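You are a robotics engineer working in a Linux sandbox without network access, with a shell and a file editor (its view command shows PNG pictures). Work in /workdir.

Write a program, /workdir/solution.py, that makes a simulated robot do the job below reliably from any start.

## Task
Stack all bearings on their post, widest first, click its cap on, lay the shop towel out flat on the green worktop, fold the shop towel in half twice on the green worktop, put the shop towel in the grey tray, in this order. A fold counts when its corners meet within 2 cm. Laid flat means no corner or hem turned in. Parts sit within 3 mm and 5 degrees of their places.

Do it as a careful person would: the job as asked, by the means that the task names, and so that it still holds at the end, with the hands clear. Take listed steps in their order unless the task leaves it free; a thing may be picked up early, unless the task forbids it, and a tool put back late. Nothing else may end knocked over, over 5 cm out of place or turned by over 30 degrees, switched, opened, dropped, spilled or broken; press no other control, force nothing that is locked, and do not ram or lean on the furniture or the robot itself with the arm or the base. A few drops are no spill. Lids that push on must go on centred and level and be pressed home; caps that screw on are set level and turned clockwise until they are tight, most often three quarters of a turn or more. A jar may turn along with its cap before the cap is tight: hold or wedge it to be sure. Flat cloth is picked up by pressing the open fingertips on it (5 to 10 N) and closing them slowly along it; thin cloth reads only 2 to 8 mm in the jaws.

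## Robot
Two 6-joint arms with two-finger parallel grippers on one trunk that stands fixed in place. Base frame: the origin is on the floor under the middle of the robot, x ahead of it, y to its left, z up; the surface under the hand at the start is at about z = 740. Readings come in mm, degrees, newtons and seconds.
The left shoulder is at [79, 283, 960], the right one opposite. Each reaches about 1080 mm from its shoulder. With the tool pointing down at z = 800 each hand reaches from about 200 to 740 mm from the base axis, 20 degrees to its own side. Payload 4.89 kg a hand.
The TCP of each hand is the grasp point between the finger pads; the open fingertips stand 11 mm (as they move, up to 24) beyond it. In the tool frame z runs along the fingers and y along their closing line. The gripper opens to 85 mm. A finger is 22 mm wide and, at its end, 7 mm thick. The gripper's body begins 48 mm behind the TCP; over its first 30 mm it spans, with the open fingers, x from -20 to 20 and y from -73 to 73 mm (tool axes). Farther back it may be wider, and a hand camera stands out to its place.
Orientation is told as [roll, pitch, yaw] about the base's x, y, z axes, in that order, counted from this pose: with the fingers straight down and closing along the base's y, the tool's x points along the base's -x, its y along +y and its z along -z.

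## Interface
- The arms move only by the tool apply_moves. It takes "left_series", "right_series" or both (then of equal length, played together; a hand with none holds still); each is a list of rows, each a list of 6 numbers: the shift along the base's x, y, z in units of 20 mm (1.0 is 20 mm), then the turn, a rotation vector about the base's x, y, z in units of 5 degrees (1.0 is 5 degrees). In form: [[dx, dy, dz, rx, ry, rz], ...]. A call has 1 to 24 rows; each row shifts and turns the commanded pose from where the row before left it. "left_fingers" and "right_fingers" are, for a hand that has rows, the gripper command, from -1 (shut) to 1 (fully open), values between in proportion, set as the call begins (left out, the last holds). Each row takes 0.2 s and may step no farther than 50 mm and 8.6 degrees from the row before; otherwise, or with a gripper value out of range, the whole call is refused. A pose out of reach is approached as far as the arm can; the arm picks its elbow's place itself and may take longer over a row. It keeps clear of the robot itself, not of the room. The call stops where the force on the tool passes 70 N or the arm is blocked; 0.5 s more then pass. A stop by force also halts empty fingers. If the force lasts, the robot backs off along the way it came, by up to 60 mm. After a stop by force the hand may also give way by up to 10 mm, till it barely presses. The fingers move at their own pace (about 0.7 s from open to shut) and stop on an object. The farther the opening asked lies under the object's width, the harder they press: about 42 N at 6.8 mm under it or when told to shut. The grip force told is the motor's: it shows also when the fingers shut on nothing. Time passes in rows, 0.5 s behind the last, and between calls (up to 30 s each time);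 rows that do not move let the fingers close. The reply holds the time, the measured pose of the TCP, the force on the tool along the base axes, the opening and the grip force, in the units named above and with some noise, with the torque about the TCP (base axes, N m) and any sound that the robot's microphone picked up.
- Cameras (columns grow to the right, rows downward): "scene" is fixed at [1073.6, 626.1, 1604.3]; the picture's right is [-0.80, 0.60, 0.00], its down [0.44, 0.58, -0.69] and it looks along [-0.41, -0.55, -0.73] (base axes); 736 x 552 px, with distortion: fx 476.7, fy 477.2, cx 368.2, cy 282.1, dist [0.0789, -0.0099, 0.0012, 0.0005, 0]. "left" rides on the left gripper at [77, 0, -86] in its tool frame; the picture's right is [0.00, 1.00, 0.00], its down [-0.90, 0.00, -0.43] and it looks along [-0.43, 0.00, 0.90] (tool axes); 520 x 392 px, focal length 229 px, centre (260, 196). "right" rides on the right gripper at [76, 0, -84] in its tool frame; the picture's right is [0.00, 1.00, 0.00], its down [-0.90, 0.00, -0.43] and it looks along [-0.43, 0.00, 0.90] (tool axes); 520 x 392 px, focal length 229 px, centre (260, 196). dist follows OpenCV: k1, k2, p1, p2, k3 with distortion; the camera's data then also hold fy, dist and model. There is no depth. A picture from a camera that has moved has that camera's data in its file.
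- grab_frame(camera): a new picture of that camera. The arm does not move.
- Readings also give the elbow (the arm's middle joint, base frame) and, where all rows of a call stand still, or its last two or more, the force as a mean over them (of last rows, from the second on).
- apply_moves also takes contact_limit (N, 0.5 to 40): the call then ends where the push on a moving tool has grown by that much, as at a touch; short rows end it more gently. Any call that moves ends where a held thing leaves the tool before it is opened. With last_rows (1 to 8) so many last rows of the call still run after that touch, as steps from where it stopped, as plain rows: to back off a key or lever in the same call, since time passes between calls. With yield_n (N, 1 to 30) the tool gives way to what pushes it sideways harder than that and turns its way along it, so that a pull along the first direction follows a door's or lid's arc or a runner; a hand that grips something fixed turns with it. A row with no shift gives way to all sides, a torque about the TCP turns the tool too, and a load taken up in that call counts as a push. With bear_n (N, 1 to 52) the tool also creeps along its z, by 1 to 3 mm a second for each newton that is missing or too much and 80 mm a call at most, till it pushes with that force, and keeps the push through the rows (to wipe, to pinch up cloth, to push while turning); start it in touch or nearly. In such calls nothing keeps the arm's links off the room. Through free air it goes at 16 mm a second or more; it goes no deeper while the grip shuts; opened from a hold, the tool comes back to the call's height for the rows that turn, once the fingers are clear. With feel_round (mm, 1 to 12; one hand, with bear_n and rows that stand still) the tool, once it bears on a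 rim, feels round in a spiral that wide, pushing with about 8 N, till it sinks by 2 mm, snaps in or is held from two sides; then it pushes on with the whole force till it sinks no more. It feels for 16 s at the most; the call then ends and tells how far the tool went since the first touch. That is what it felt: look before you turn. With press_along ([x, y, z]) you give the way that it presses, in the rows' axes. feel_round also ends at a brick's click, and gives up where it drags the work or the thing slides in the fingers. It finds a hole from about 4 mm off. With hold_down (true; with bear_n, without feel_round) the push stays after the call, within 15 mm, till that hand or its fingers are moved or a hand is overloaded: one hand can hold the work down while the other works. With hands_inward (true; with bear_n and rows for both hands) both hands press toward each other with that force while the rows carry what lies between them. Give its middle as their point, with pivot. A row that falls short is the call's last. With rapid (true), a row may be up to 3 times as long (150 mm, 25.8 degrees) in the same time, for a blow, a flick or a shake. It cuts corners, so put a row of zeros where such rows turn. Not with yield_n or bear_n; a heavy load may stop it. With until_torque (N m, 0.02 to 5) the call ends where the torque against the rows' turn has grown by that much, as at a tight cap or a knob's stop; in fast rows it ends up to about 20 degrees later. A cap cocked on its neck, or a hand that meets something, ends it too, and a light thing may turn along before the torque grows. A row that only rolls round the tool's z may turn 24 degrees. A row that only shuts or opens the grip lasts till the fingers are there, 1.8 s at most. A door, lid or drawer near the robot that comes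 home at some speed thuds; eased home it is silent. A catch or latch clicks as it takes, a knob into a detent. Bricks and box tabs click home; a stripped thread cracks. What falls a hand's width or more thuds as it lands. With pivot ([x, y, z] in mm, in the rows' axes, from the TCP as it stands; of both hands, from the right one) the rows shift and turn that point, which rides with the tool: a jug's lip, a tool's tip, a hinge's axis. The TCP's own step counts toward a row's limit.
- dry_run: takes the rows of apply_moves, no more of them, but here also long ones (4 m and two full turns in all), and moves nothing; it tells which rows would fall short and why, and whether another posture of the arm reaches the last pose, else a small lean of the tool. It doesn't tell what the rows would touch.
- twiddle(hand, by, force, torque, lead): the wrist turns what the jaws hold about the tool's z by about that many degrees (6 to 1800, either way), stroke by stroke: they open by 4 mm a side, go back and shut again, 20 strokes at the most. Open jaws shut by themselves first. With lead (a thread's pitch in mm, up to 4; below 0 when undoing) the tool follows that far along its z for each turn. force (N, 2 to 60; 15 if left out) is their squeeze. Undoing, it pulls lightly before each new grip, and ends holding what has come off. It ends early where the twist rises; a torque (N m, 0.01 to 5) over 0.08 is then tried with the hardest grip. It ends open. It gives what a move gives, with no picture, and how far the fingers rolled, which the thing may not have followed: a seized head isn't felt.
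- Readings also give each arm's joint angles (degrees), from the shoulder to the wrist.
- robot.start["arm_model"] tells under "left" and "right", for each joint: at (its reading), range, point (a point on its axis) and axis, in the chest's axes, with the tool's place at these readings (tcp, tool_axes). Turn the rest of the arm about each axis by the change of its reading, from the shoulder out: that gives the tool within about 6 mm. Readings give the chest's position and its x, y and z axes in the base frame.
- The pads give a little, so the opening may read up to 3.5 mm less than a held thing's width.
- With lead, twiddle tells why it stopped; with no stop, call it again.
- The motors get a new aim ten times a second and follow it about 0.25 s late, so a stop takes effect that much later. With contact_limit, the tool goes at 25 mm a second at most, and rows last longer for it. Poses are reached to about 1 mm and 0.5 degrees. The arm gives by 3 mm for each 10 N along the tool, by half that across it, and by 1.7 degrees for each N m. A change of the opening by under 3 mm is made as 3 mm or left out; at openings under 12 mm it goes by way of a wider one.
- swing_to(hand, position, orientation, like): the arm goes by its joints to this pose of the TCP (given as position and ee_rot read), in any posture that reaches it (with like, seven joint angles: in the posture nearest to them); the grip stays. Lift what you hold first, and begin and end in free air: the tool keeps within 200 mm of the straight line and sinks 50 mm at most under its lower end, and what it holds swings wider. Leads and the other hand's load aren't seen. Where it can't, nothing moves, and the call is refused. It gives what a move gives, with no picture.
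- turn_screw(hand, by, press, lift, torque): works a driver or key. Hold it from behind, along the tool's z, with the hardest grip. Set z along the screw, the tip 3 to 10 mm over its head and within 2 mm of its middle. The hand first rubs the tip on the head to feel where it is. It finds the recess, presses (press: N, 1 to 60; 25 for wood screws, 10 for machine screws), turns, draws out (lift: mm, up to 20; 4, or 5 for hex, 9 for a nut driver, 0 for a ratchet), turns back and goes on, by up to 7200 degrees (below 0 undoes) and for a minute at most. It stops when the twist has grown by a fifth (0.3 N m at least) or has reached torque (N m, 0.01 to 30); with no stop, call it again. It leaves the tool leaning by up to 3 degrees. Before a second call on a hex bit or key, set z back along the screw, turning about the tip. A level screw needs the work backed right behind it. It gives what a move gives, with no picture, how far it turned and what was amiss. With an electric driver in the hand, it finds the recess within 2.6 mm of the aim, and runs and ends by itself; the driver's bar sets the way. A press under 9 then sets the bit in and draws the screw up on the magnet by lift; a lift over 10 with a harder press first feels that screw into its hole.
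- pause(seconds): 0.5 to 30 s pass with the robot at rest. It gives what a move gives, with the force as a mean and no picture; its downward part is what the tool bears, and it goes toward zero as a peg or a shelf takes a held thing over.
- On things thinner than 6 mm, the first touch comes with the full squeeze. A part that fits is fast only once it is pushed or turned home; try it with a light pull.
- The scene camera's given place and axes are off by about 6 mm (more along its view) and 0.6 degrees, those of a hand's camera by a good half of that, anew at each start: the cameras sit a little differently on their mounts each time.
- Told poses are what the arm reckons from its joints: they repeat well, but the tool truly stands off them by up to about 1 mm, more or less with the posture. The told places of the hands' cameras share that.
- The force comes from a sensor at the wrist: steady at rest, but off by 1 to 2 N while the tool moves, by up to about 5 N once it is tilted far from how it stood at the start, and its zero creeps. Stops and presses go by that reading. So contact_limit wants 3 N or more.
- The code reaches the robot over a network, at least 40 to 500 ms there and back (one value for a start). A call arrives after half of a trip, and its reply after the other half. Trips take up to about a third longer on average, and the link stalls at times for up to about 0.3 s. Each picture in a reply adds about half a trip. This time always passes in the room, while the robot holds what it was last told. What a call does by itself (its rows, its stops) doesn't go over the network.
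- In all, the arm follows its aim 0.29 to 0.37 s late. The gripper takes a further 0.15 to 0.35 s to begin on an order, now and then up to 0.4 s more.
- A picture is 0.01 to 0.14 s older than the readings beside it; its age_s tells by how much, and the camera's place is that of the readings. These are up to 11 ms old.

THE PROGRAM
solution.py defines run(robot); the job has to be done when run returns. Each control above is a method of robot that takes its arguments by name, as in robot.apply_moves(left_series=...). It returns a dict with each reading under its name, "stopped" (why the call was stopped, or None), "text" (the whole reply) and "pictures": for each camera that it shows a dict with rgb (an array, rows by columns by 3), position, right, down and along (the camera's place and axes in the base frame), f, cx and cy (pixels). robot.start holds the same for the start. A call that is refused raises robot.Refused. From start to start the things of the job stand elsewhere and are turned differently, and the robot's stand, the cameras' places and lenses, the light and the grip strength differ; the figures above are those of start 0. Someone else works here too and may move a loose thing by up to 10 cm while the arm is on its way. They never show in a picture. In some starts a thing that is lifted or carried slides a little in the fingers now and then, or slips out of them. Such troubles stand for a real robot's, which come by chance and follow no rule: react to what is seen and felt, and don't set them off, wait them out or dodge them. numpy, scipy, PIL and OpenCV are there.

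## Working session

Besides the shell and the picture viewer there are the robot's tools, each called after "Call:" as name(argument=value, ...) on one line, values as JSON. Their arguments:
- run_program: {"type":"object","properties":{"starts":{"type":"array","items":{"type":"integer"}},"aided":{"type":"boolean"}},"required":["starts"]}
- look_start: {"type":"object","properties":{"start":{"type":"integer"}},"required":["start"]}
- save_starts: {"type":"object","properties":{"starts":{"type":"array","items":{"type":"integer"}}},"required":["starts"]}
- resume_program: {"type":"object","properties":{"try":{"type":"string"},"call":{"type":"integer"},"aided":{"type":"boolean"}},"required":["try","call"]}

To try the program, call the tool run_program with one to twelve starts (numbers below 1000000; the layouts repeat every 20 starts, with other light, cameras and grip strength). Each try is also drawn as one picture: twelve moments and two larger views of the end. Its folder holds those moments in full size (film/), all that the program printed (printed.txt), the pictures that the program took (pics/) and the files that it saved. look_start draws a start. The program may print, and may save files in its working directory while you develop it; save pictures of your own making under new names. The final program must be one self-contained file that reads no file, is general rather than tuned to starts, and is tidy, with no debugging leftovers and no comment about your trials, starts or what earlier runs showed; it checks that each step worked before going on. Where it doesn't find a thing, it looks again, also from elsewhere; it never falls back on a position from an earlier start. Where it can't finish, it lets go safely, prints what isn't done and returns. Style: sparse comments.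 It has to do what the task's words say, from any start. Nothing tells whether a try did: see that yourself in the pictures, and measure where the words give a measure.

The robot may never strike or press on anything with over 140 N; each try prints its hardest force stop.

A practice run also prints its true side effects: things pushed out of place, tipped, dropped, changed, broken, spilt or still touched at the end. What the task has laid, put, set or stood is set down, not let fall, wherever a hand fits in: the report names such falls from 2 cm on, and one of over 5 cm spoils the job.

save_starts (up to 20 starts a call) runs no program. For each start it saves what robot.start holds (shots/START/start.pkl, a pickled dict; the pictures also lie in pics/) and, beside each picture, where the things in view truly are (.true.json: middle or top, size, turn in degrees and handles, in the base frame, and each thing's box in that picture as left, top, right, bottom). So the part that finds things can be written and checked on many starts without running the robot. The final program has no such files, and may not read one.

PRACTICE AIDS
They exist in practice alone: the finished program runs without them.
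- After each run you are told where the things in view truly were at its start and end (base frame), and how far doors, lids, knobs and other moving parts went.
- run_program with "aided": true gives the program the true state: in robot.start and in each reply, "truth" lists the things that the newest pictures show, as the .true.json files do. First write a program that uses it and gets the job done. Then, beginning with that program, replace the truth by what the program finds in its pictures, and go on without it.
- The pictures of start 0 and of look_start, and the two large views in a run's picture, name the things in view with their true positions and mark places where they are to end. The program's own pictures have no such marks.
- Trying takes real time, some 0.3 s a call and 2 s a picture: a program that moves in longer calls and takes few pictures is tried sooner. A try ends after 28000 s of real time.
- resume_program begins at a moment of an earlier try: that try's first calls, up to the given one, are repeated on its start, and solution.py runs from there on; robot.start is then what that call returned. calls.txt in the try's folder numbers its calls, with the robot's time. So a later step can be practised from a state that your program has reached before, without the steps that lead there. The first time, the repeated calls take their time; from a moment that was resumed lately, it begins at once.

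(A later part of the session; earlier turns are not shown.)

```bash
cd /workdir; cat src/p0_head.py src/p1_rig.py src/p2_view.py
```

```text
"""Stack the bearings, cap the post, then flatten, fold and put away the shop towel."""
import itertools
from types import SimpleNamespace as Item

import cv2
import numpy as np
from scipy import ndimage
from scipy.optimize import least_squares, linear_sum_assignment
from scipy.signal import fftconvolve
from scipy.spatial.transform import Rotation

HANDS = ("left", "right")
SIDE = {"left": 1, "right": -1}
WIDE_OPEN = dict.fromkeys(HANDS, 85)
ARM_BASE = {hand: np.array([60.0, 420.0 * SIDE[hand]]) for hand in HANDS}
REACH = 910.0
FINGERS_DOWN = np.diag([-1.0, 1.0, -1.0])
UP = np.array([0.0, 0.0, 1.0])
TOP = 740.0


class Unfinished(Exception):
    """A step of the job cannot be completed."""


def norm(v):
    return float(np.linalg.norm(v))


def unit(v):
    return np.asarray(v, float) / max(norm(v), 1e-9)


def wrap(angle, period=360.0):
    return (angle + period / 2) % period - period / 2


def heading(v):
    return float(np.degrees(np.arctan2(v[1], v[0])))


def direction(angle):
    return np.array([np.cos(np.radians(angle)), np.sin(np.radians(angle))])


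def perp(v):
    return np.array([-v[1], v[0]])


def scatter(points):
    return max(norm(a - b) for a, b in itertools.combinations(points, 2))


def pose(xy, z, yaw=0.0, pitch=0.0, roll=0.0):
    return np.array([xy[0], xy[1], z, roll, pitch, yaw], float)


def axes(p):
    return Rotation.from_euler("xyz", p[3:], degrees=True).as_matrix() @ FINGERS_DOWN


def oriented(position, tool, yaw):
    """The pose with these tool axes, its yaw counted near a given one."""
    angles = Rotation.from_matrix(tool @ FINGERS_DOWN).as_euler("xyz", degrees=True)
    return np.r_[position, angles[:2], yaw + wrap(angles[2] - yaw)]


def placed(p, grasped, point):
    """The pose moved so that a point given in the tool frame comes to a place."""
    return np.r_[point - axes(p) @ grasped, p[3:]]


def slant(normal):
    return float(np.degrees(np.arccos(np.clip(normal[2], -1, 1))))


def shifted(p, dx=0.0, dy=0.0, dz=0.0):
    return p + np.array([dx, dy, dz, 0, 0, 0])


def at_height(p, z):
    return shifted(p, dz=z - p[2])


def eased(n):
    t = np.arange(1, n + 1) / n
    return t - 0.7 * np.sin(2 * np.pi * t) / (2 * np.pi)


def tip_reach(opening):
    """How far the fingertips stand beyond the TCP; they swing on 57 mm links."""
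    return 57 * np.sqrt(1 - (opening / 114 - 0.105) ** 2) - 32.7


def tips(p, opening=0.0):
    return p[:3] + tip_reach(opening) * axes(p)[:, 2]


def by_tips(xy, z, yaw, pitch=0.0, roll=0.0):
    """The pose that brings the shut fingertips to a point."""
    p = pose(xy, z, yaw, pitch, roll)
    return shifted(p, *(-tip_reach(0) * axes(p)[:, 2]))


def backed(p, distance):
    return shifted(p, *(-distance * axes(p)[:, 2]))


def turned(v, angle):
    return v[0] * direction(angle) + v[1] * direction(angle + 90)


# Balls that wrap a hand above its fingers: middles in the tool frame, and radii.
HAND_BALLS = np.array([(0, 0, -15, 22), (0, 48, -62, 27), (0, -48, -62, 27), (0, 0, -110, 48), (0, 0, -170, 50),
                       (0, 0, -230, 55), (50, 0, -110, 25), (77, 0, -92, 27)], float)


def balls(p):
    return p[:3] + HAND_BALLS[:, :3] @ axes(p).T


def hands_apart(left, right):
    gaps = np.linalg.norm(balls(left)[:, None] - balls(right), axis=-1) - HAND_BALLS[:, 3:] - HAND_BALLS[:, 3]
    return gaps.min() > 6


class Rig:
    """The two arms, driven by absolute poses [x, y, z, roll, pitch, yaw]."""

    def __init__(self, robot):
        self.robot = robot
        self.state = robot.start
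        self.sounds = ""
        self.mount = {hand: np.zeros(6) for hand in HANDS}
        self.gain = {hand: np.ones(3) for hand in HANDS}

    def pose(self, hand):
        p = np.array([*self.state[hand + "_position"], *self.state[hand + "_ee_rot"]], float)
        arm = -SIDE[hand] * self.state[hand + "_joint angles"][0]
        p[5] = arm + wrap(p[5] - arm)
        return p

    def opening(self, hand):
        return self.state[hand + "_opening"]

    def force(self, hand):
        return np.array(self.state.get(hand + "_mean force", self.state[hand + "_ft_force"]), float)

    @staticmethod
    def neutral_yaw(hand, xy):
        """The yaw at which the wrist is in the middle of its travel."""
        arm = xy[:2] - ARM_BASE[hand]
        return heading(arm) + SIDE[hand] * np.degrees(np.arcsin(min(0.9, 127 / norm(arm))))

    def rows(self, ways, step, turn):
        """Rows that take each hand through its poses, all hands in step."""
        ways = {hand: [self.pose(hand), *np.atleast_2d(way)] for hand, way in ways.items()}
        rows = {hand: [] for hand in ways}
        for k in range(len(next(iter(ways.values()))) - 1):
            legs = [way[k + 1] - way[k] for way in ways.values()]
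            n = int(max(np.ceil(max(norm(d[:3]) / step, 1.15 * norm(d[3:]) / turn, 1)) for d in legs))
            for hand, way in ways.items():
                points = np.linspace(way[k], way[k + 1], n + 1)
                    twist = Rotation.from_matrix(axes(b) @ axes(a).T).as_rotvec(degrees=True)
                    rows[hand].append([float(v) for v in (*(b[:3] - a[:3]) / 20, *twist / 5)])
        return rows

    def play(self, rows, fingers=None, **options):
        count = len(next(iter(rows.values())))
        for first in range(0, count, 24):
            call = {hand + "_series": series[first:first + 24] for hand, series in rows.items()}
            for hand, opening in (fingers or {}).items():
                call[hand + "_fingers"] = float(np.clip(opening / 42.5 - 1, -1, 1))
            self.state = self.robot.apply_moves(**call, **options)
            self.sounds += str(self.state.get("heard", ""))
            dbg_move(self, rows, fingers, options)
            if self.state["stopped"]:
                return False
        return True

    def move(self, ways, fingers=None, step=48.0, turn=8.4, **options):
        """True unless the move was stopped on the way."""
        return self.play(self.rows(ways, step, turn), fingers, **options)

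    def travel(self, ways, fingers=None):
        """A brisk move through free air; True if every hand got there."""
        self.move(ways, fingers, step=70.0, turn=18.0, rapid=True)
        return self.arrived(ways)

    def follow(self, ways, **options):
        """Moves along paths to their ends, even if a hand loses its load on the way."""
        for _ in range(3):
            self.move(ways, **options)
            if self.arrived(ways):
                return True
            gone = np.argmin(sum(np.linalg.norm(np.array(way) - self.pose(hand), axis=1) for hand, way in ways.items()))
            ways = {hand: way[min(gone + 1, len(way) - 1):] for hand, way in ways.items()}
        return False

    def arrived(self, ways, within=8.0):
        return all(norm(self.pose(hand) - np.atleast_2d(way)[-1]) < within for hand, way in ways.items())

    def stay(self, hands, rows=1, fingers=None, **options):
        return self.play({hand: [[0.0] * 6] * rows for hand in hands}, fingers, **options)

    def grip(self, fingers, **options):
        return self.stay(fingers, 1, fingers, **options)

    def reaches(self, ways, alone=False):
        """Whether the arms could follow these poses, clear of each other."""
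        legs = len(np.atleast_2d(next(iter(ways.values()))))
        left, right = (np.vstack([self.pose(hand), ways.get(hand, [self.pose(hand)] * legs)]) for hand in HANDS)
        for k, t in itertools.product(range(0 if alone else legs), (0.25, 0.5, 0.75, 1.0)):
            if not hands_apart(left[k] + t * (left[k + 1] - left[k]), right[k] + t * (right[k + 1] - right[k])):
                dbg("   hands meet", k, t)
                return False
        for step, turn in ((150, 45), (300, 90), (900, 170)):
            rows = self.rows(ways, step, turn)
            if len(next(iter(rows.values()))) <= max(24, legs):
                break
        try:
            reply = self.robot.dry_run(**{hand + "_series": series for hand, series in rows.items()})
        except self.robot.Refused:
            return False
        dbg_if("fall short" in reply["text"], "   dry:", reply["text"][:170])
        return "fall short" not in reply["text"]

    def calibrate(self, hand):
        """Finds how the hand's camera sits and sees colours, unless that is known; the fingers must be fully open."""
        if not self.mount[hand].any():
            view = self.look(hand)
            self.mount[hand] = view.mount_error()
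            self.gain[hand] *= view.balance()

    def look(self, hand):
        reply = self.robot.grab_frame(camera=hand)
        dbg_truth(reply)
        picture = reply["pictures"][hand]
        rgb = np.clip(picture["rgb"] * self.gain[hand] + 0.5, 0, 255).astype(np.uint8)
        return View({**picture, "rgb": rgb}, self.pose(hand), self.opening(hand)).remounted(self.mount[hand])


# Edges of a finger pad in the tool frame: their ends, and the side that looks brighter.
PAD_EDGES = (((11.2, 43.95, -23), (11.2, 43.95, 8), (0, 1, 0)),
             ((11.2, 49.17, -23), (11.2, 49.17, -3), (0, -1, 0)),
             ((11.2, 45.2, -26.45), (11.2, 48.0, -26.45), (0, 0, 1)),
             ((-7, 42.5, 10.72), (7, 42.5, 10.72), (0, 0, 1)),
             ((-10.48, 42.5, -20), (-10.48, 42.5, 6), (-1, 0, 0)))
# Half of the gripper's outline in its camera's picture, from the middle column: shut and open.
GRIPPER = np.array([[(0, 350), (0, 350), (0, 208), (-32, 208), (-82, 270), (-262, 378), (-262, 400)],
                    [(0, 350), (-68, 350), (-66, 215), (-108, 215), (-160, 276), (-262, 294), (-262, 400)]])
WORKTOP_GREEN = (0.79, 1.0, 0.8)


def slope(image, pixels, normals):
    """How much an image rises over one pixel along the normals."""
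    ends = [pixels + way * normals for way in (0.5, -0.5)]
    high, low = (ndimage.map_coordinates(image, [p[..., 1], p[..., 0]], order=3, mode="nearest", prefilter=False)
                 for p in ends)
    return high - low


class View:
    """A picture from a hand camera, with the geometry to go between pixels and the base frame."""

    def __init__(self, picture, tool, opening):
        self.picture, self.tool, self.opening = picture, tool, opening
        self.rgb = np.asarray(picture["rgb"])
        self.cache = None
        self.free = np.pad(np.full(np.subtract(self.rgb.shape[:2], 2), 255, np.uint8), 1)
        half = (GRIPPER[0] + min(1.0, opening / 84) * (GRIPPER[1] - GRIPPER[0])).astype(int)
        cv2.fillPoly(self.free, [np.vstack([half, half[::-1] * (-1, 1)]) + (260, 0)], 0)
        self.focal = np.array([picture["f"], picture.get("fy", picture["f"])], float)
        self.centre = np.array([picture["cx"], picture["cy"]], float) - 0.5
        self.origin = np.array(picture["position"], float)
        self.frame = np.array([picture["right"], picture["down"], picture["along"]], float)

    def remounted(self, mount):
        """The same picture for a camera shifted (mm) and turned (degrees) in its own axes."""
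        view = View(self.picture, self.tool, self.opening)
        view.origin = view.origin + mount[:3] @ view.frame
        view.frame = Rotation.from_rotvec(mount[3:], degrees=True).as_matrix().T @ view.frame
        return view

    def mount_error(self):
        """How the camera sits on its mount, from the edges of the fully open finger pads in the picture."""
        points, along, brighter = [], [], []
        for mirror in (np.array([1, 1, 1]), np.array([1, -1, 1])):
            for a, b, normal in PAD_EDGES:
                for point in np.linspace(a, b, 7):
                    points.append(self.tool[:3] + axes(self.tool) @ (point * mirror))
                    along.append(axes(self.tool) @ (unit(np.subtract(b, a)) * mirror))
                    brighter.append(axes(self.tool) @ (normal * mirror))
        points = np.array(points)
        pixels = self.project(points)
        normals = np.array([unit(perp(t)) for t in self.project(points + along) - pixels])
        normals *= np.sign(((self.project(points + brighter) - pixels) * normals).sum(1))[:, None]
        grey = cv2.GaussianBlur(self.rgb.astype(np.float32).mean(-1), (0, 0), 0.7)
        shifts = np.array(list(itertools.product(range(-20, 21), repeat=2)))
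        for finger in np.split(np.arange(len(points)), 2):
            fits = np.clip(slope(grey, pixels[finger] + shifts[:, None], normals[finger]), -8, 8).sum(1)
            pixels[finger] += shifts[fits.argmax()]
        mount = np.zeros(6)
        for reach in (2.5, 1.5, 1.5):
            steps = np.arange(-reach, reach + 0.01, 0.05)
            profile = slope(grey, pixels[:, None] + steps[:, None] * normals[:, None], normals[:, None])
            peak = profile.argmax(1)
            clear = (peak > 0) & (peak < len(steps) - 1) & (profile.max(1) > 2.5)
            seen = pixels + steps[peak][:, None] * normals

            def misfit(m):
                off = ((self.remounted(m).project(points) - seen) * normals).sum(1)
                return np.r_[off[clear] / 0.4, m / (2.5, 2.5, 4.5, 0.22, 0.22, 0.22)]

            mount = least_squares(misfit, mount, loss="soft_l1").x
            pixels = self.remounted(mount).project(points)
        return mount * (clear.mean() > 0.75)

    def balance(self):
        """Gains of red, green and blue that give the worktop its usual colour."""
        green = greens(self.rgb) & (self.free > 0)
        if green.mean() < 0.03:
            return np.ones(3)
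        gain = np.array(WORKTOP_GREEN) / np.median(self.rgb[green], 0)
        return gain / gain.mean()

    def project(self, points):
        local = (np.asarray(points, float) - self.origin) @ self.frame.T
        return self.centre + self.focal * local[..., :2] / np.maximum(local[..., 2:], 1e-3)

    def on_plane(self, pixels, z):
        flat = (np.asarray(pixels, float) - self.centre) / self.focal
        rays = np.concatenate([flat, np.ones_like(flat[..., :1])], -1) @ self.frame
        return self.origin + rays * ((z - self.origin[2]) / np.minimum(rays[..., 2:], -1e-3))

    def hide(self, point, radius):
        """Leaves a held thing out of the picture."""
        size = radius * self.focal[0] / norm(point - self.origin)
        cv2.circle(self.free, [int(v) for v in self.project(point)], int(size), 0, -1)
        self.cache = None

    def tones(self):
        """Smoothed logarithms of the colours; not a number where the gripper is in the way."""
        if self.cache is None:
            self.cache = np.log(cv2.GaussianBlur(self.rgb.astype(np.float32), (0, 0), 0.6) + 30)
            self.cache[self.free == 0] = np.nan
        return self.cache

    def sample(self, points, image=None, mode=cv2.INTER_LINEAR):
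        pixels = np.clip(self.project(points), -9, 2000).astype(np.float32)
        return cv2.remap(self.rgb if image is None else image, pixels[..., 0], pixels[..., 1], mode, None, cv2.BORDER_REPLICATE)


class Plan:
    """A top view of a level plane, put together from views; rows run along x, columns along y."""

    def __init__(self, views, low, high, z, scale=1.0):
        self.views, self.low, self.z, self.scale = views, np.array(low, float), z, scale
        grid = np.meshgrid(*(np.arange(a, b, scale) for a, b in zip(low, high)), indexing="ij")
        points = np.stack([*grid, np.full(grid[0].shape, float(z))], -1).astype(np.float32)
        total = np.zeros(points.shape, np.float32)
        weight = np.zeros(points.shape[:2], np.float32)
        for view in views:
            fade = np.clip(cv2.distanceTransform(view.free, cv2.DIST_L2, 3) / 12, 0, 1)
            near = (300 / np.linalg.norm(points - view.origin, axis=-1)) ** 24
            share = (view.sample(points, fade) ** 3 * near).astype(np.float32)
            total += share[..., None] * view.sample(points, mode=cv2.INTER_CUBIC)
            weight += share
        self.seen = weight > 1e-20
        self.rgb = total / np.maximum(weight, 1e-20)[..., None]

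    def place(self, cells):
        return self.low + np.asarray(cells, float) * self.scale

    def cell(self, xy):
        return (np.asarray(xy, float) - self.low) / self.scale

    def values(self, image, xy):
        cells = self.cell(xy)
        return ndimage.map_coordinates(image, [cells[..., 0], cells[..., 1]], order=1, output=float)

    def outline(self, mask):
        contours = cv2.findContours(mask.astype(np.uint8), cv2.RETR_EXTERNAL, cv2.CHAIN_APPROX_NONE)[0]
        return self.place(max(contours, key=cv2.contourArea)[:, 0, ::-1])


def chroma(rgb, blur=1.0):
    """Red against green, green against blue (both as shares of the brightness), and the brightness."""
    f = cv2.GaussianBlur(np.asarray(rgb, np.float32), (0, 0), blur)
    light = f.sum(-1) + 15
    return (f[..., 0] - f[..., 1]) / light, (f[..., 1] - f[..., 2]) / light, light / 3


def greens(rgb):
    red, yellow, _ = chroma(rgb)
    return (yellow - red > 0.07) & (red < -0.015) & (yellow > 0.01)


def morph(mask, operation, size):
    disc = cv2.getStructuringElement(cv2.MORPH_ELLIPSE, (int(size) | 1, int(size) | 1))
    return cv2.morphologyEx(mask.astype(np.uint8), operation, disc) > 0


def largest(mask):
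    labels, count = ndimage.label(mask)
    if count == 0:
        return mask
    return labels == 1 + np.argmax(np.bincount(labels.ravel())[1:])


def rectangle(points):
    """The smallest rectangle round the points: middle, unit axes (the first nearest to x), sides."""
    centre, sides, angle = cv2.minAreaRect(np.asarray(points, np.float32))
    first = direction(wrap(angle, 90))
    if abs(first @ direction(angle)) < 0.7:
        sides = sides[::-1]
    return Item(centre=np.array(centre), axes=np.array([first, perp(first)]), sides=np.array(sides))


def edge_strength(view, points, normals, reach=0.0):
    """The colour step across runs of four points of each guessed outline; not a number where hidden."""
    half = max(reach, 0.8 * norm(points[0].mean(0) - view.origin) / view.focal[0])
    step = view.sample(points + half * normals, view.tones()) - view.sample(points - half * normals, view.tones())
    return np.sqrt(np.linalg.norm(step.reshape(len(points), -1, 4, 3).mean(2), axis=-1))


def support(strengths):
    """The mean strength along each guess, lower where little of it is seen."""
    strengths = np.hstack(strengths)
    return np.nansum(strengths, 1) / np.maximum(np.isfinite(strengths).sum(1), 24)


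def climb(score, start, spread, rounds=12, count=150):
    """A random search that closes in on the best guess; gives it and its score."""
    chance = np.random.default_rng(0)
    middle, cloud = np.array(start, float), np.diag(np.square(spread)) + 1e-9
    best = middle
    for _ in range(rounds):
        guesses = np.vstack([best, middle, chance.multivariate_normal(middle, cloud, count, check_valid="ignore")])
        values = score(guesses)
        good = guesses[np.argsort(-values)[:count // 12]]
        cloud = 0.25 * cloud + 0.75 * (good - middle).T @ (good - middle) / len(good)
        middle, best = good.mean(0), good[0]
    return best, float(values.max())
```

```bash
cd /workdir; cat src/p5_cloth.py src/p6_towel.py
```

```text
TOWEL = 400.0
CHECK = 50.0
STRIPE = 5.0


def cloth_mask(plan):
    """The largest patch of red checks, with the pale stripes along its hems."""
    red, yellow, light = chroma(plan.rgb)
    core = morph((red > 0.075) & (yellow < 0.55 * red) & plan.seen, cv2.MORPH_OPEN, 5)
    core = ndimage.binary_fill_holes(largest(morph(core, cv2.MORPH_CLOSE, 17)))
    if not core.any():
        return core
    rim = morph(core, cv2.MORPH_DILATE, 13) & (red > -0.005) & (yellow < np.maximum(0.085, 0.8 * red)) & plan.seen
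    rim &= (red > 0.03) | (light > np.median(light[core]))
    return ndimage.binary_fill_holes(largest(morph(core | rim, cv2.MORPH_OPEN, 3)))


class Cloth:
    """The towel's outline in a plan, and the corners that lie free on the worktop."""

    def __init__(self, plan):
        self.plan, self.mask = plan, cloth_mask(plan)
        self.found = self.whole = self.mask.sum() > 0.04 * TOWEL ** 2
        if not self.found:
            return
        self.whole = plan.seen[morph(self.mask, cv2.MORPH_DILATE, 7)].all() and not (
            self.mask[[0, -1]].any() or self.mask[:, [0, -1]].any())
        self.points = plan.place(np.argwhere(self.mask))
        self.centre = self.points.mean(0)
        self.cover = len(self.points) / TOWEL ** 2
        self.box = rectangle(plan.outline(self.mask))
        self.fill = len(self.points) / self.box.sides.prod()
        self.edge = self.evenly(plan.outline(self.mask))
        self.stripes = self.paleness()
        self.corners = self.free_corners()
        self.frame = [self.box_corner(*signs) for signs in ((-1, -1), (-1, 1), (1, 1), (1, -1))]
        self.sides = [norm(a.tip - b.tip) for a, b in zip(self.frame, self.frame[1:] + self.frame[:1])]

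    def paleness(self):
        """A mix of red and green in which towel and worktop are equally dark and the stripes stand out."""
        rgb = cv2.GaussianBlur(self.plan.rgb, (0, 0), 0.8)
        beside = morph(self.mask, cv2.MORPH_DILATE, 25) & ~self.mask & self.plan.seen
        contrast = np.median(rgb[self.mask], 0) - np.median(rgb[beside], 0)
        mix = np.clip(contrast[0] / max(-contrast[1], 1.0), 1.0, 4.0)
        return np.log(rgb[..., 0] + mix * rgb[..., 1] + 20)

    @staticmethod
    def evenly(outline):
        """The outline smoothed, anticlockwise, one point a millimetre."""
        if cv2.contourArea(outline.astype(np.float32), True) < 0:
            outline = outline[::-1]
        outline = ndimage.gaussian_filter1d(outline, 1.2, axis=0, mode="wrap")
        closed = np.vstack([outline, outline[:1]])
        run = np.r_[0, np.cumsum(np.linalg.norm(np.diff(closed, axis=0), axis=1))]
        at = np.arange(0, run[-1], 1.0)
        return np.stack([np.interp(at, run, closed[:, k]) for k in (0, 1)], 1)

    def around(self, point, radius=35):
        """The way into the cloth from a point of its outline, and the share of cloth about it."""
        near = self.points[np.linalg.norm(self.points - point, axis=1) < radius]
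        return unit(near.mean(0) - point), len(near) / (np.pi * radius ** 2)

    def box_corner(self, *signs):
        """Where the two hems near a corner of the box would meet, and how far the cloth falls short of it."""
        inward = -np.array(signs)[:, None] * self.box.axes
        rough = self.box.centre - self.box.sides / 2 @ inward
        local = (self.edge - rough) @ inward.T
        lines = []
        for k in (0, 1):
            hem = self.edge[(local[:, k] > 38) & (local[:, k] < 140) & (local[:, 1 - k] < np.minimum(local[:, k], 50))]
            if len(hem) < 40:
                return Item(tip=rough, hems=inward, inward=unit(inward.sum(0)), end=rough, blunt=np.inf)
            line = cv2.fitLine(hem.astype(np.float32), cv2.DIST_L1, 0, 0.01, 0.01).ravel().astype(float)
            lines.append((line[2:], line[:2] * np.sign(line[:2] @ inward[k])))
        (a, u), (b, v) = lines
        tip = a + u * np.linalg.lstsq(np.c_[u, -v], b - a, rcond=None)[0][0]
        end = self.edge[np.linalg.norm(self.edge - tip, axis=1).argmin()]
        blunt = norm(end - tip) * (self.plan.values(self.mask * 1.0, tip[None])[0] < 0.5)
        return Item(tip=tip, hems=np.array([u, v]), inward=unit(u + v), end=end, blunt=blunt)

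    def free_corners(self):
        edge, n = self.edge, len(self.edge)
        ahead, behind = np.roll(edge, -25, 0) - edge, np.roll(edge, 25, 0) - edge
        angle = (np.degrees(np.arctan2(behind[:, 1], behind[:, 0]) - np.arctan2(ahead[:, 1], ahead[:, 0]))) % 360
        corners = []
        for k in np.flatnonzero((angle == ndimage.minimum_filter1d(angle, 31, mode="wrap")) & (angle < 125)):
            lines, bent = [], 0.0
            for way in (1, -1):
                arm = edge[(k + way * np.arange(6, 38)) % n]
                along = np.linalg.svd(arm - arm.mean(0))[2][0]
                along = along * np.sign(along @ (arm[-1] - arm[0]))
                lines.append((arm.mean(0), along))
                bent = max(bent, float(np.std((arm - arm.mean(0)) @ perp(along))))
            (a, u), (b, v) = lines
            skew = abs(np.degrees(np.arcsin(np.clip(u @ v, -1, 1))))
            if skew > 28 or bent > 2.5:
                continue
            tip = a + u * np.linalg.solve(np.c_[u, -v], b - a)[0]
            blunt = norm(tip - edge[k])
            match, lined = self.pattern(tip, u, v)
            quality = match - 0.008 * skew - 0.08 * bent - 0.03 * max(0.0, blunt - 3)
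            corners.append(Item(tip=tip, hems=(u, v), inward=unit(u + v), kind=sum(lined) % 2, quality=quality))
        return sorted(corners, key=lambda c: -c.quality)

    def pattern(self, tip, u, v):
        """How well the checks fit a true corner here, and which of its hems carry a stripe."""
        s = np.arange(1.5, 64.0)
        patch = tip + s[:, None, None] * u + s[None, :, None] * v
        valid = self.plan.values(self.mask.astype(np.float32), patch) > 0.99
        if valid.mean() < 0.5:
            return 0.0, (0, 0)
        seen = self.plan.values(self.stripes, patch)
        seen = seen - ndimage.gaussian_filter(seen * valid, 9) / (ndimage.gaussian_filter(valid * 1.0, 9) + 1e-6)
        seen = seen[valid] - seen[valid].mean()
        best = (0.0, (0, 0))
        for lined in itertools.product((0, 1), repeat=2):
            for slack in itertools.product((-2.0, 0.0, 2.0), repeat=2):
                bands = []
                for has, off in zip(lined, slack):
                    middles = (STRIPE / 2 + 0.5, CHECK + 2 + off) if has else (CHECK - 1 + off,)
                    bands.append(sum(np.exp(-0.5 * ((s - m) / 2.6) ** 2) for m in middles))
                model = np.maximum(bands[0][:, None], bands[1][None, :])[valid]
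                best = max(best, (float(unit(model - model.mean()) @ unit(seen)), lined))
        return best

    def first_kind(self):
        """The kind of the frame's first corner: 1 if just one of its hems carries a stripe. Kinds alternate all round."""
        fits = [self.pattern(corner.tip, *corner.hems) for corner in self.frame]
        return int(sum(match ** 3 * (-1) ** (sum(lined) + k) for k, (match, lined) in enumerate(fits)) < 0)

    def margin(self):
        """The least width of the checks along the hems; it is small where a hem is turned in."""
        widths, depths = [], np.arange(22.0, 62)
        for a, b in zip(self.frame, self.frame[1:] + self.frame[:1]):
            along = unit(b.tip - a.tip)
            inward = perp(along) * np.sign(perp(along) @ a.inward)
            rays = a.tip + np.arange(40, norm(b.tip - a.tip) - 40, 3)[:, None, None] * along + np.arange(-30, 50)[:, None] * inward
            hem = rays[np.arange(len(rays)), (self.plan.values(self.mask * 1.0, rays) > 0.5).argmax(1)]
            pale = self.plan.values(self.stripes, hem[:, None] + depths[:, None] * inward)
            widths.append(depths[ndimage.median_filter(pale, (13, 1)).argmax(1)].min())
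        return min(widths)

    def top_end(self, corner):
        """How far the uppermost layer ends from a corner of the outline, along each hem."""
        ends = [[stripe_offset(view, corner, self.plan.z, hem, 6) for view in self.plan.views[:2]] for hem in (0, 1)]
        return np.array([min((abs(end) for end in seen if end is not None), default=0.0) for seen in ends])

    def misfit(self, corner):
        """How far apart the layers end at a corner; a side longer than half the towel hides a layer that is short."""
        hidden = (2 * self.box.sides - TOWEL - 5) * (self.box.sides < 0.75 * TOWEL)
        dbg("   misfit", self.top_end(corner), self.box.sides, corner.blunt)
        return max(norm(np.maximum(self.top_end(corner), hidden)), 1.25 * corner.blunt)


def corner_seen(view, corner, z):
    """A corner of the towel as a near view shows its hems, or None if there is none close to where it is expected."""
    plan = Plan([view], corner.tip - 110, corner.tip + 110, z)
    mask, steps, shift = cloth_mask(plan) * 1.0, np.arange(-40.0, 40), np.zeros(2)
    for k in (0, 1):
        rays = corner.tip + np.arange(28.0, 70, 2)[:, None, None] * corner.hems[1 - k] + steps[:, None] * corner.hems[k]
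        inside, seen = plan.values(mask, rays) > 0.5, plan.values(plan.seen * 1.0, rays) > 0.99
        first = inside.argmax(1)
        clear = (first > 4) & seen[np.arange(len(first)), first - 4]
        shift[k] = np.median(steps[first[clear]]) - 0.5 if clear.sum() > 4 else np.nan
    if np.isnan(shift).all():
        return None
    return Item(**{**vars(corner), "tip": corner.tip + np.nan_to_num(shift) @ corner.hems, "shift": shift})


def corner_grid(corner, along, across, z):
    """Points on a level, at distances from a corner along its first and its second hem."""
    xy = corner.tip + along[:, None, None] * corner.hems[0] + across[:, None] * corner.hems[1]
    return on_level(xy, z)


def on_level(xy, z):
    return np.dstack([xy, np.full(xy.shape[:2], z)])


def checks_in(rgb):
    red, yellow, _ = chroma(rgb)
    return morph((red > 0.075) & (yellow < 0.55 * red), cv2.MORPH_OPEN, 5)


def left_behind(view, corner, z):
    """Whether cloth still lies where a corner has been lifted."""
    dbg("   behind", checks_in(view.sample(corner_grid(corner, np.arange(5.0, 50), np.arange(-5.0, 75), z))).sum())
    return checks_in(view.sample(corner_grid(corner, np.arange(5.0, 50), np.arange(-5.0, 75), z))).sum() > 200


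def tip_offset(view, corner, z):
    """How far along the hems of a corner the outermost tip of cloth lies; the fingers may be close by."""
    steps = np.arange(-36.0, 44, 0.5)
    patch = view.sample(corner_grid(corner, steps, steps, z))
    red, yellow, _ = chroma(patch)
    checks = morph(checks_in(patch), cv2.MORPH_DILATE, 25)
    cells = np.argwhere(largest(checks & morph((red > 0.01) & (yellow < np.maximum(0.085, 0.6 * red)), cv2.MORPH_OPEN, 5)))
    return steps[cells[np.argsort(cells.sum(1))[:40]].min(0)] if len(cells) > 400 else None


def stripe_offset(view, corner, z, hem, expected):
    """How far along one hem of a corner the stripes of the uppermost layer put that layer's end, or None."""
    offsets, across, fits = np.arange(-24.0, 25) + round(expected), np.arange(24.0, 96, 2), []
    along = np.arange(offsets[0] + CHECK - 12, offsets[-1] + 2 * CHECK + 12)
    for skew in np.linspace(-0.2, 0.2, 11):
        points = corner.tip + (along[:, None] + skew * (across - 40))[..., None] * corner.hems[hem] + across[:, None] * corner.hems[1 - hem]
        green = view.sample(on_level(points, z), view.tones())[..., 1]
        ridge = np.clip(green - np.maximum(np.roll(green, 6, 0), np.roll(green, -6, 0)), -0.05, 0.25)
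        fits.append(np.nansum(ridge, 1) / np.maximum(np.isfinite(ridge).sum(1), 12))
    fit = ndimage.gaussian_filter1d(np.array(fits), 1.0, axis=1).max(0)
    first, second = (np.interp(offsets + k * CHECK, along, f) for k, f in ((1, fit), (2, ndimage.maximum_filter1d(fit, 9))))
    best = (first + second + 0.3 * np.interp(offsets + 2 * CHECK - 2, along, fit)).argmax()
    return offsets[best] if first[best] + second[best] > 0.14 else None
LAYER = 1.4
HOVER = 150.0
TOUCH = TOP + tip_reach(0)
SQUARE = np.array([(1, 1), (1, -1), (-1, -1), (-1, 1)])
PARK = {"left": pose((430, 470), 1050), "right": pose((430, -520), 1050)}


def hold_at(point, inward, depth=19.0, width=44.0, layers=1, kind=None, worth=0.0):
    """A pinch at the towel's outline: one finger just outside it, the other pushing cloth against it."""
    return Item(point=point, inward=inward, xy=point + depth * inward, width=width, layers=layers, kind=kind,
                worth=worth, step=np.interp(layers, (1, 2, 4), (0.6, 2.6, 4.8)) * (depth < width / 2))


class ClothHands:
    """What the two hands do with cloth."""

    def __init__(self, rig, bench, margin):
        self.rig, self.bench, self.margin = rig, bench, margin

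    @property
    def spot(self):
        """Where the open towel is to lie."""
        return self.bench.place_for(max(425, self.bench.front + 25) + TOWEL / 2, TOWEL / 2 * SQUARE)

    def rise(self, hands=HANDS):
        low = {hand: at_height(p, TOUCH + HOVER) for hand in hands if (p := self.rig.pose(hand))[2] < TOUCH + HOVER - 12}
        if low:
            self.rig.follow({hand: [p] for hand, p in low.items()})

    def go(self, poses, openings=None):
        """Up above the post, then across."""
        if not openings and self.rig.arrived(poses):
            return True
        self.rise(poses)
        return self.rig.travel(poses, openings)

    def glide(self, ends, rows):
        """Moves from pose to pose in a number of rows, starting and ending gently."""
        starts = {hand: self.rig.pose(hand) for hand in ends}
        return self.rig.follow({h: starts[h] + eased(rows)[:, None] * (p - starts[h]) for h, p in ends.items()})

    def survey(self, layers=1, place=None, views=()):
        """The towel as seen from above, with any views already taken; if it is not all in sight, the worktop is searched."""
        rig, bench = self.rig, self.bench
        x, y = self.spot if place is None else place
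        views, z = list(views), bench.floor((x, y)) + 0.6 + LAYER * layers
        for stand in pose((max(x - 70, 380), y), 1090, pitch=8), pose((min(x + 190, 760), y), 1070, pitch=5):
            self.go({"left": PARK["left"], "right": stand}, WIDE_OPEN)
            views.append(rig.look("right"))
        bench.find_tray(views)
        cloth = Cloth(Plan(views, (bench.front - 20, y - 330), (x + 380, y + 330), z))
        if not cloth.whole:
            views += overview(rig)
            half = bench.worktop.sides / 2 + 20
            cloth = Cloth(Plan(views, bench.worktop.centre - half, bench.worktop.centre + half, z))
        dbg_views("survey", views, spot=(x, y), front=bench.front, mount=rig.mount, z=z)
        dbg_towel("survey")
        if not cloth.found:
            raise Unfinished("the towel is not in sight")
        dbg("survey", _COUNT["survey"], rig.state["clock"], cloth.cover, cloth.fill, np.round(cloth.sides), np.array([c.blunt for c in cloth.frame]), cloth.box.centre, heading(cloth.box.axes[0]), bench.clearance(cloth.edge).min())
        dbg_cloth(cloth)
        return cloth

    def stances(self, hand, hold, later=0.0):
        """Poses for a pinch, the outer finger lower by the cloth's thickness; first the one that suits a later turn."""
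        middle = self.rig.neutral_yaw(hand, hold.xy) - later / 2
        yaw = middle + wrap(heading(hold.inward) + 90 - middle, 180)
        lean = np.degrees(hold.step / (hold.width + 7))
        poses = [pose(hold.xy, self.bench.floor(hold.xy) + tip_reach(0), y, roll=lean * (direction(y + 90) @ hold.inward))
                 for y in (yaw, yaw - 180 * np.sign(yaw - middle))]
        return [p for p in poses if abs(p[5] - middle) + abs(later) / 2 < 172 and self.bench.gap(p, hold.width) > self.margin]

    def arrange(self, holds, later=None, sequel=None):
        """Poses for taking the holds such that the arms can also follow the sequel, or None."""
        options = [self.stances(hand, hold, (later or {}).get(hand, 0.0)) for hand, hold in holds.items()]
        for choice in itertools.product(*options):
            poses = dict(zip(holds, choice))
            after = sequel(poses) if sequel else dict.fromkeys(poses, ())
            if after and self.rig.reaches({hand: [shifted(p, dz=HOVER), p, *after[hand]] for hand, p in poses.items()}):
                return poses
        return None

    def hover(self, poses, openings):
        return self.go({hand: shifted(p, dz=HOVER) for hand, p in poses.items()}, openings)

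    def press_on(self, holds, poses, widths):
        """From above, presses the parted fingertips on the cloth; False if something else is in their way."""
        rig = self.rig
        near = {h: shifted(p, dz=4 + LAYER * holds[h].layers + tip_reach(widths[h]) - tip_reach(0)) for h, p in poses.items()}
        rig.move({hand: shifted(p, dz=22) for hand, p in near.items()}, widths, step=32)
        rig.move(near, step=8, contact_limit=14)
        rig.stay(poses, 6, bear_n=8)
        return all(rig.pose(hand)[2] < p[2] + 22 and rig.opening(hand) < widths[hand] + 5 for hand, p in poses.items())

    def pinch(self, holds, poses, attempts=2):
        """Presses the fingertips on the cloth and shuts them; True if every hand has cloth."""
        rig, todo = self.rig, dict(poses)
        for attempt in range(attempts):
            if not self.press_on(holds, todo, {hand: holds[hand].width + 8 * attempt for hand in todo}):
                return False
            rig.stay(todo, 3, dict.fromkeys(todo, 0), bear_n=8)
            rig.move({hand: shifted(p, dz=14) for hand, p in todo.items()}, dict.fromkeys(todo, 0), step=8)
            if any(rig.opening(hand) > 4.5 for hand in todo):
                rig.stay(todo, 3, dict.fromkeys(todo, 0))
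            todo = {h: shifted(p, *(3 * holds[h].inward)) for h, p in todo.items() if not self.has_cloth(h)}
            if not todo:
                return True
        rig.grip(dict.fromkeys(todo, 50))
        return False

    def pinned(self, hold, stance, opening, step):
        """The stance for another opening: the inner fingertip in its place, the outer one lower than it by a step."""
        lean = np.degrees(step / max(opening + 7, (hold.width + 7) / 2 * (step > 0))) * (direction(stance[5] + 90) @ hold.inward)
        xy = tips(stance)[:2] + (hold.width - max(opening, 3)) / 2 * hold.inward
        return at_height(by_tips(xy, 0, stance[5], roll=lean), stance[2])

    def sweep(self, holds, poses, openings, force, step=None):
        """Moves the outer fingertips while the inner ones keep the cloth pressed in its place."""
        rig, ways = self.rig, {}
        for hand, hold in holds.items():
            z = rig.pose(hand)[2] + min(0.0, tip_reach(openings[hand]) - tip_reach(rig.opening(hand)))
            ways[hand] = at_height(self.pinned(hold, poses[hand], openings[hand], hold.step if step is None else step), z)
        rig.move(ways, openings, step=2.5, bear_n=force)
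        if any(abs(rig.opening(hand) - openings[hand]) > 3 and rig.opening(hand) > 7 for hand in holds):
            rig.stay(holds, 2, openings, bear_n=force)

    def sweep_up(self, holds, poses):
        """A pinch that shifts no layer: the outer fingertip sweeps the edge up to the inner one."""
        rig, width = self.rig, max(hold.width for hold in holds.values())
        if not self.press_on(holds, poses, dict.fromkeys(holds, width)):
            return False
        for opening in (*np.linspace(width, 13, int(width / 8))[1:], 0):
            self.sweep(holds, poses, dict.fromkeys(holds, opening), 8)
        rig.move({hand: shifted(rig.pose(hand), dz=14) for hand in holds}, dict.fromkeys(holds, 0), step=8)
        return all(map(self.has_cloth, holds))

    def has_cloth(self, hand):
        return 0.95 < self.rig.opening(hand) < 16

    def let_go(self, hands, opening=32):
        """Opens the hands that are shut, and lifts all."""
        shut = [hand for hand in hands if self.rig.opening(hand) < 16]
        if shut:
            self.rig.grip(dict.fromkeys(shut, opening))
        self.rise(hands)

    def stretch(self, extra, step):
        """Draws the hands apart till the cloth is taut."""
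        ends = {hand: self.rig.pose(hand) for hand in HANDS}
        apart = extra / 2 * unit((ends["left"] - ends["right"])[:2])
        self.rig.move({hand: shifted(p, *(SIDE[hand] * apart)) for hand, p in ends.items()}, step=step, contact_limit=3.5)

    def stroke_out(self, holds):
        """Parts the fingertips over the corners and pats those down; False if the hands cannot get there."""
        def narrow(poses):
            return {hand: self.pinned(hold, poses[hand], 14, hold.step) for hand, hold in holds.items()}

        rig, poses = self.rig, self.arrange(holds, sequel=lambda poses: {hand: [p] for hand, p in narrow(poses).items()})
        if not poses:
            return False
        starts = narrow(poses)
        if self.hover(starts, dict.fromkeys(holds, 14)) and self.press_on(holds, starts, dict.fromkeys(holds, 14)):
            for share in (0.2, 0.4, 0.6, 0.8, 1.0):
                self.sweep(holds, poses, {hand: 14 + share * (hold.width - 14) for hand, hold in holds.items()}, 6)
            dbg_views("ironed", [rig.look(hand) for hand in HANDS], mount=rig.mount)
            self.sweep(holds, poses, {hand: hold.width for hand, hold in holds.items()}, 6, step=1.0)
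            dbg_corners(rig, "patted")
        rig.move({hand: [shifted(rig.pose(hand), dz=dz) for dz in (8, 40, HOVER)] for hand in holds})
        dbg_corners(rig, "ironed")
        return True

    def iron(self, corners, layers):
        """Flattens corners that stand up or lie turned in: one fingertip pins the cloth, the other strokes out over them."""
        def hold_for(corner):
            pin = max(52, 2 * corner.blunt + 12) + 21
            width = min(80, pin - 9)
            hold = hold_at(corner.tip, unit(corner.end - corner.tip + 10 * corner.inward), pin - width / 2, width, layers)
            hold.step = -2.0
            return hold

        holds = sorted(map(hold_for, corners), key=lambda hold: -hold.xy[1])
        dbg("iron", *[(c.tip, round(c.blunt)) for c in corners])
        if len(holds) == 2 and self.stroke_out(dict(zip(HANDS, holds))):
            return
        for hold in holds:
            for hand, other in sorted((HANDS, HANDS[::-1]), key=lambda pair: norm(hold.xy - ARM_BASE[pair[0]])):
                self.go({other: PARK[other]})
                if self.stroke_out({hand: hold}):
                    break

    def slide(self, cloth, goal, angle, layers):
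        """Presses the towel and slides it to the goal, turning it where there is room. A single layer is drawn by its leading side."""
        rig, start = self.rig, cloth.box.centre
        opening, force = (85, 9) if layers == 4 else (30, 4)
        if layers == 4:
            presses = {"right": (np.zeros(2), rig.neutral_yaw("right", goal) + angle / 2)}
        elif layers == 2:
            lever = np.array([-np.copysign(140, angle), 25.0])
            presses = {hand: (SIDE[hand] * lever, heading(lever) - 90 - 90 * SIDE[hand]) for hand in HANDS}
        else:
            presses = {hand: (np.array([135 * np.sign(goal[0] - start[0]), 135 * SIDE[hand]]), 0.0) for hand in HANDS}
        low = TOP + tip_reach(opening) + layers * LAYER - 1.5
        outline = (cloth.edge[::15] - start).T

        def stages(via):
            legs = ((start, 0), (via, 0), (via, angle), (goal, angle))
            return [(start, 0.0)] + [(a + t * (b - a), u + t * (v - u)) for (a, u), (b, v) in zip(legs, legs[1:])
                                     for t in eased(2 + int(norm(b - a) / 22 + abs(v - u) / 7))]

        def ways_by(via):
            return {hand: [pose(middle + turned(lever, a - angle), low, yaw + a - angle) for middle, a in stages(via)]
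                    for hand, (lever, yaw) in presses.items()}

        def bother(via):
            room = [self.bench.clearance(middle + turned(outline[..., None], a)).min() for middle, a in stages(via)]
            stretch = max(norm(p[:2] - ARM_BASE[hand]) for hand, way in ways_by(via).items() for p in way)
            return np.maximum(0, 14 - np.array(room)).sum() + 0.05 * (norm(via - start) + norm(goal - via)) + 10 * max(0, stretch - REACH)

        detours = itertools.product(range(-90, 271, 30), range(-150, 121, 15)) if layers > 1 else ()
        for via in sorted([goal] + [start + shift for shift in detours], key=bother)[:10] + [goal]:
            ways = ways_by(via)
            if rig.reaches({hand: [shifted(way[0], dz=HOVER), *way[::3], way[-1]] for hand, way in ways.items()}):
                dbg("slide", start, via, goal, angle, bother(via))
                if not self.hover({hand: way[0] for hand, way in ways.items()}, dict.fromkeys(ways, opening)):
                    return False
                if rig.move({hand: [shifted(way[0], dz=dz) for dz in (40, 10, 0)] for hand, way in ways.items()}, step=24):
                    rig.stay(ways, 4, bear_n=force)
                    rig.follow({hand: [at_height(p, rig.pose(hand)[2]) for p in way] for hand, way in ways.items()}, bear_n=force)
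                rig.move({hand: [shifted(rig.pose(hand), dz=dz) for dz in (20, HOVER)] for hand in ways})
                return True
        return False
```

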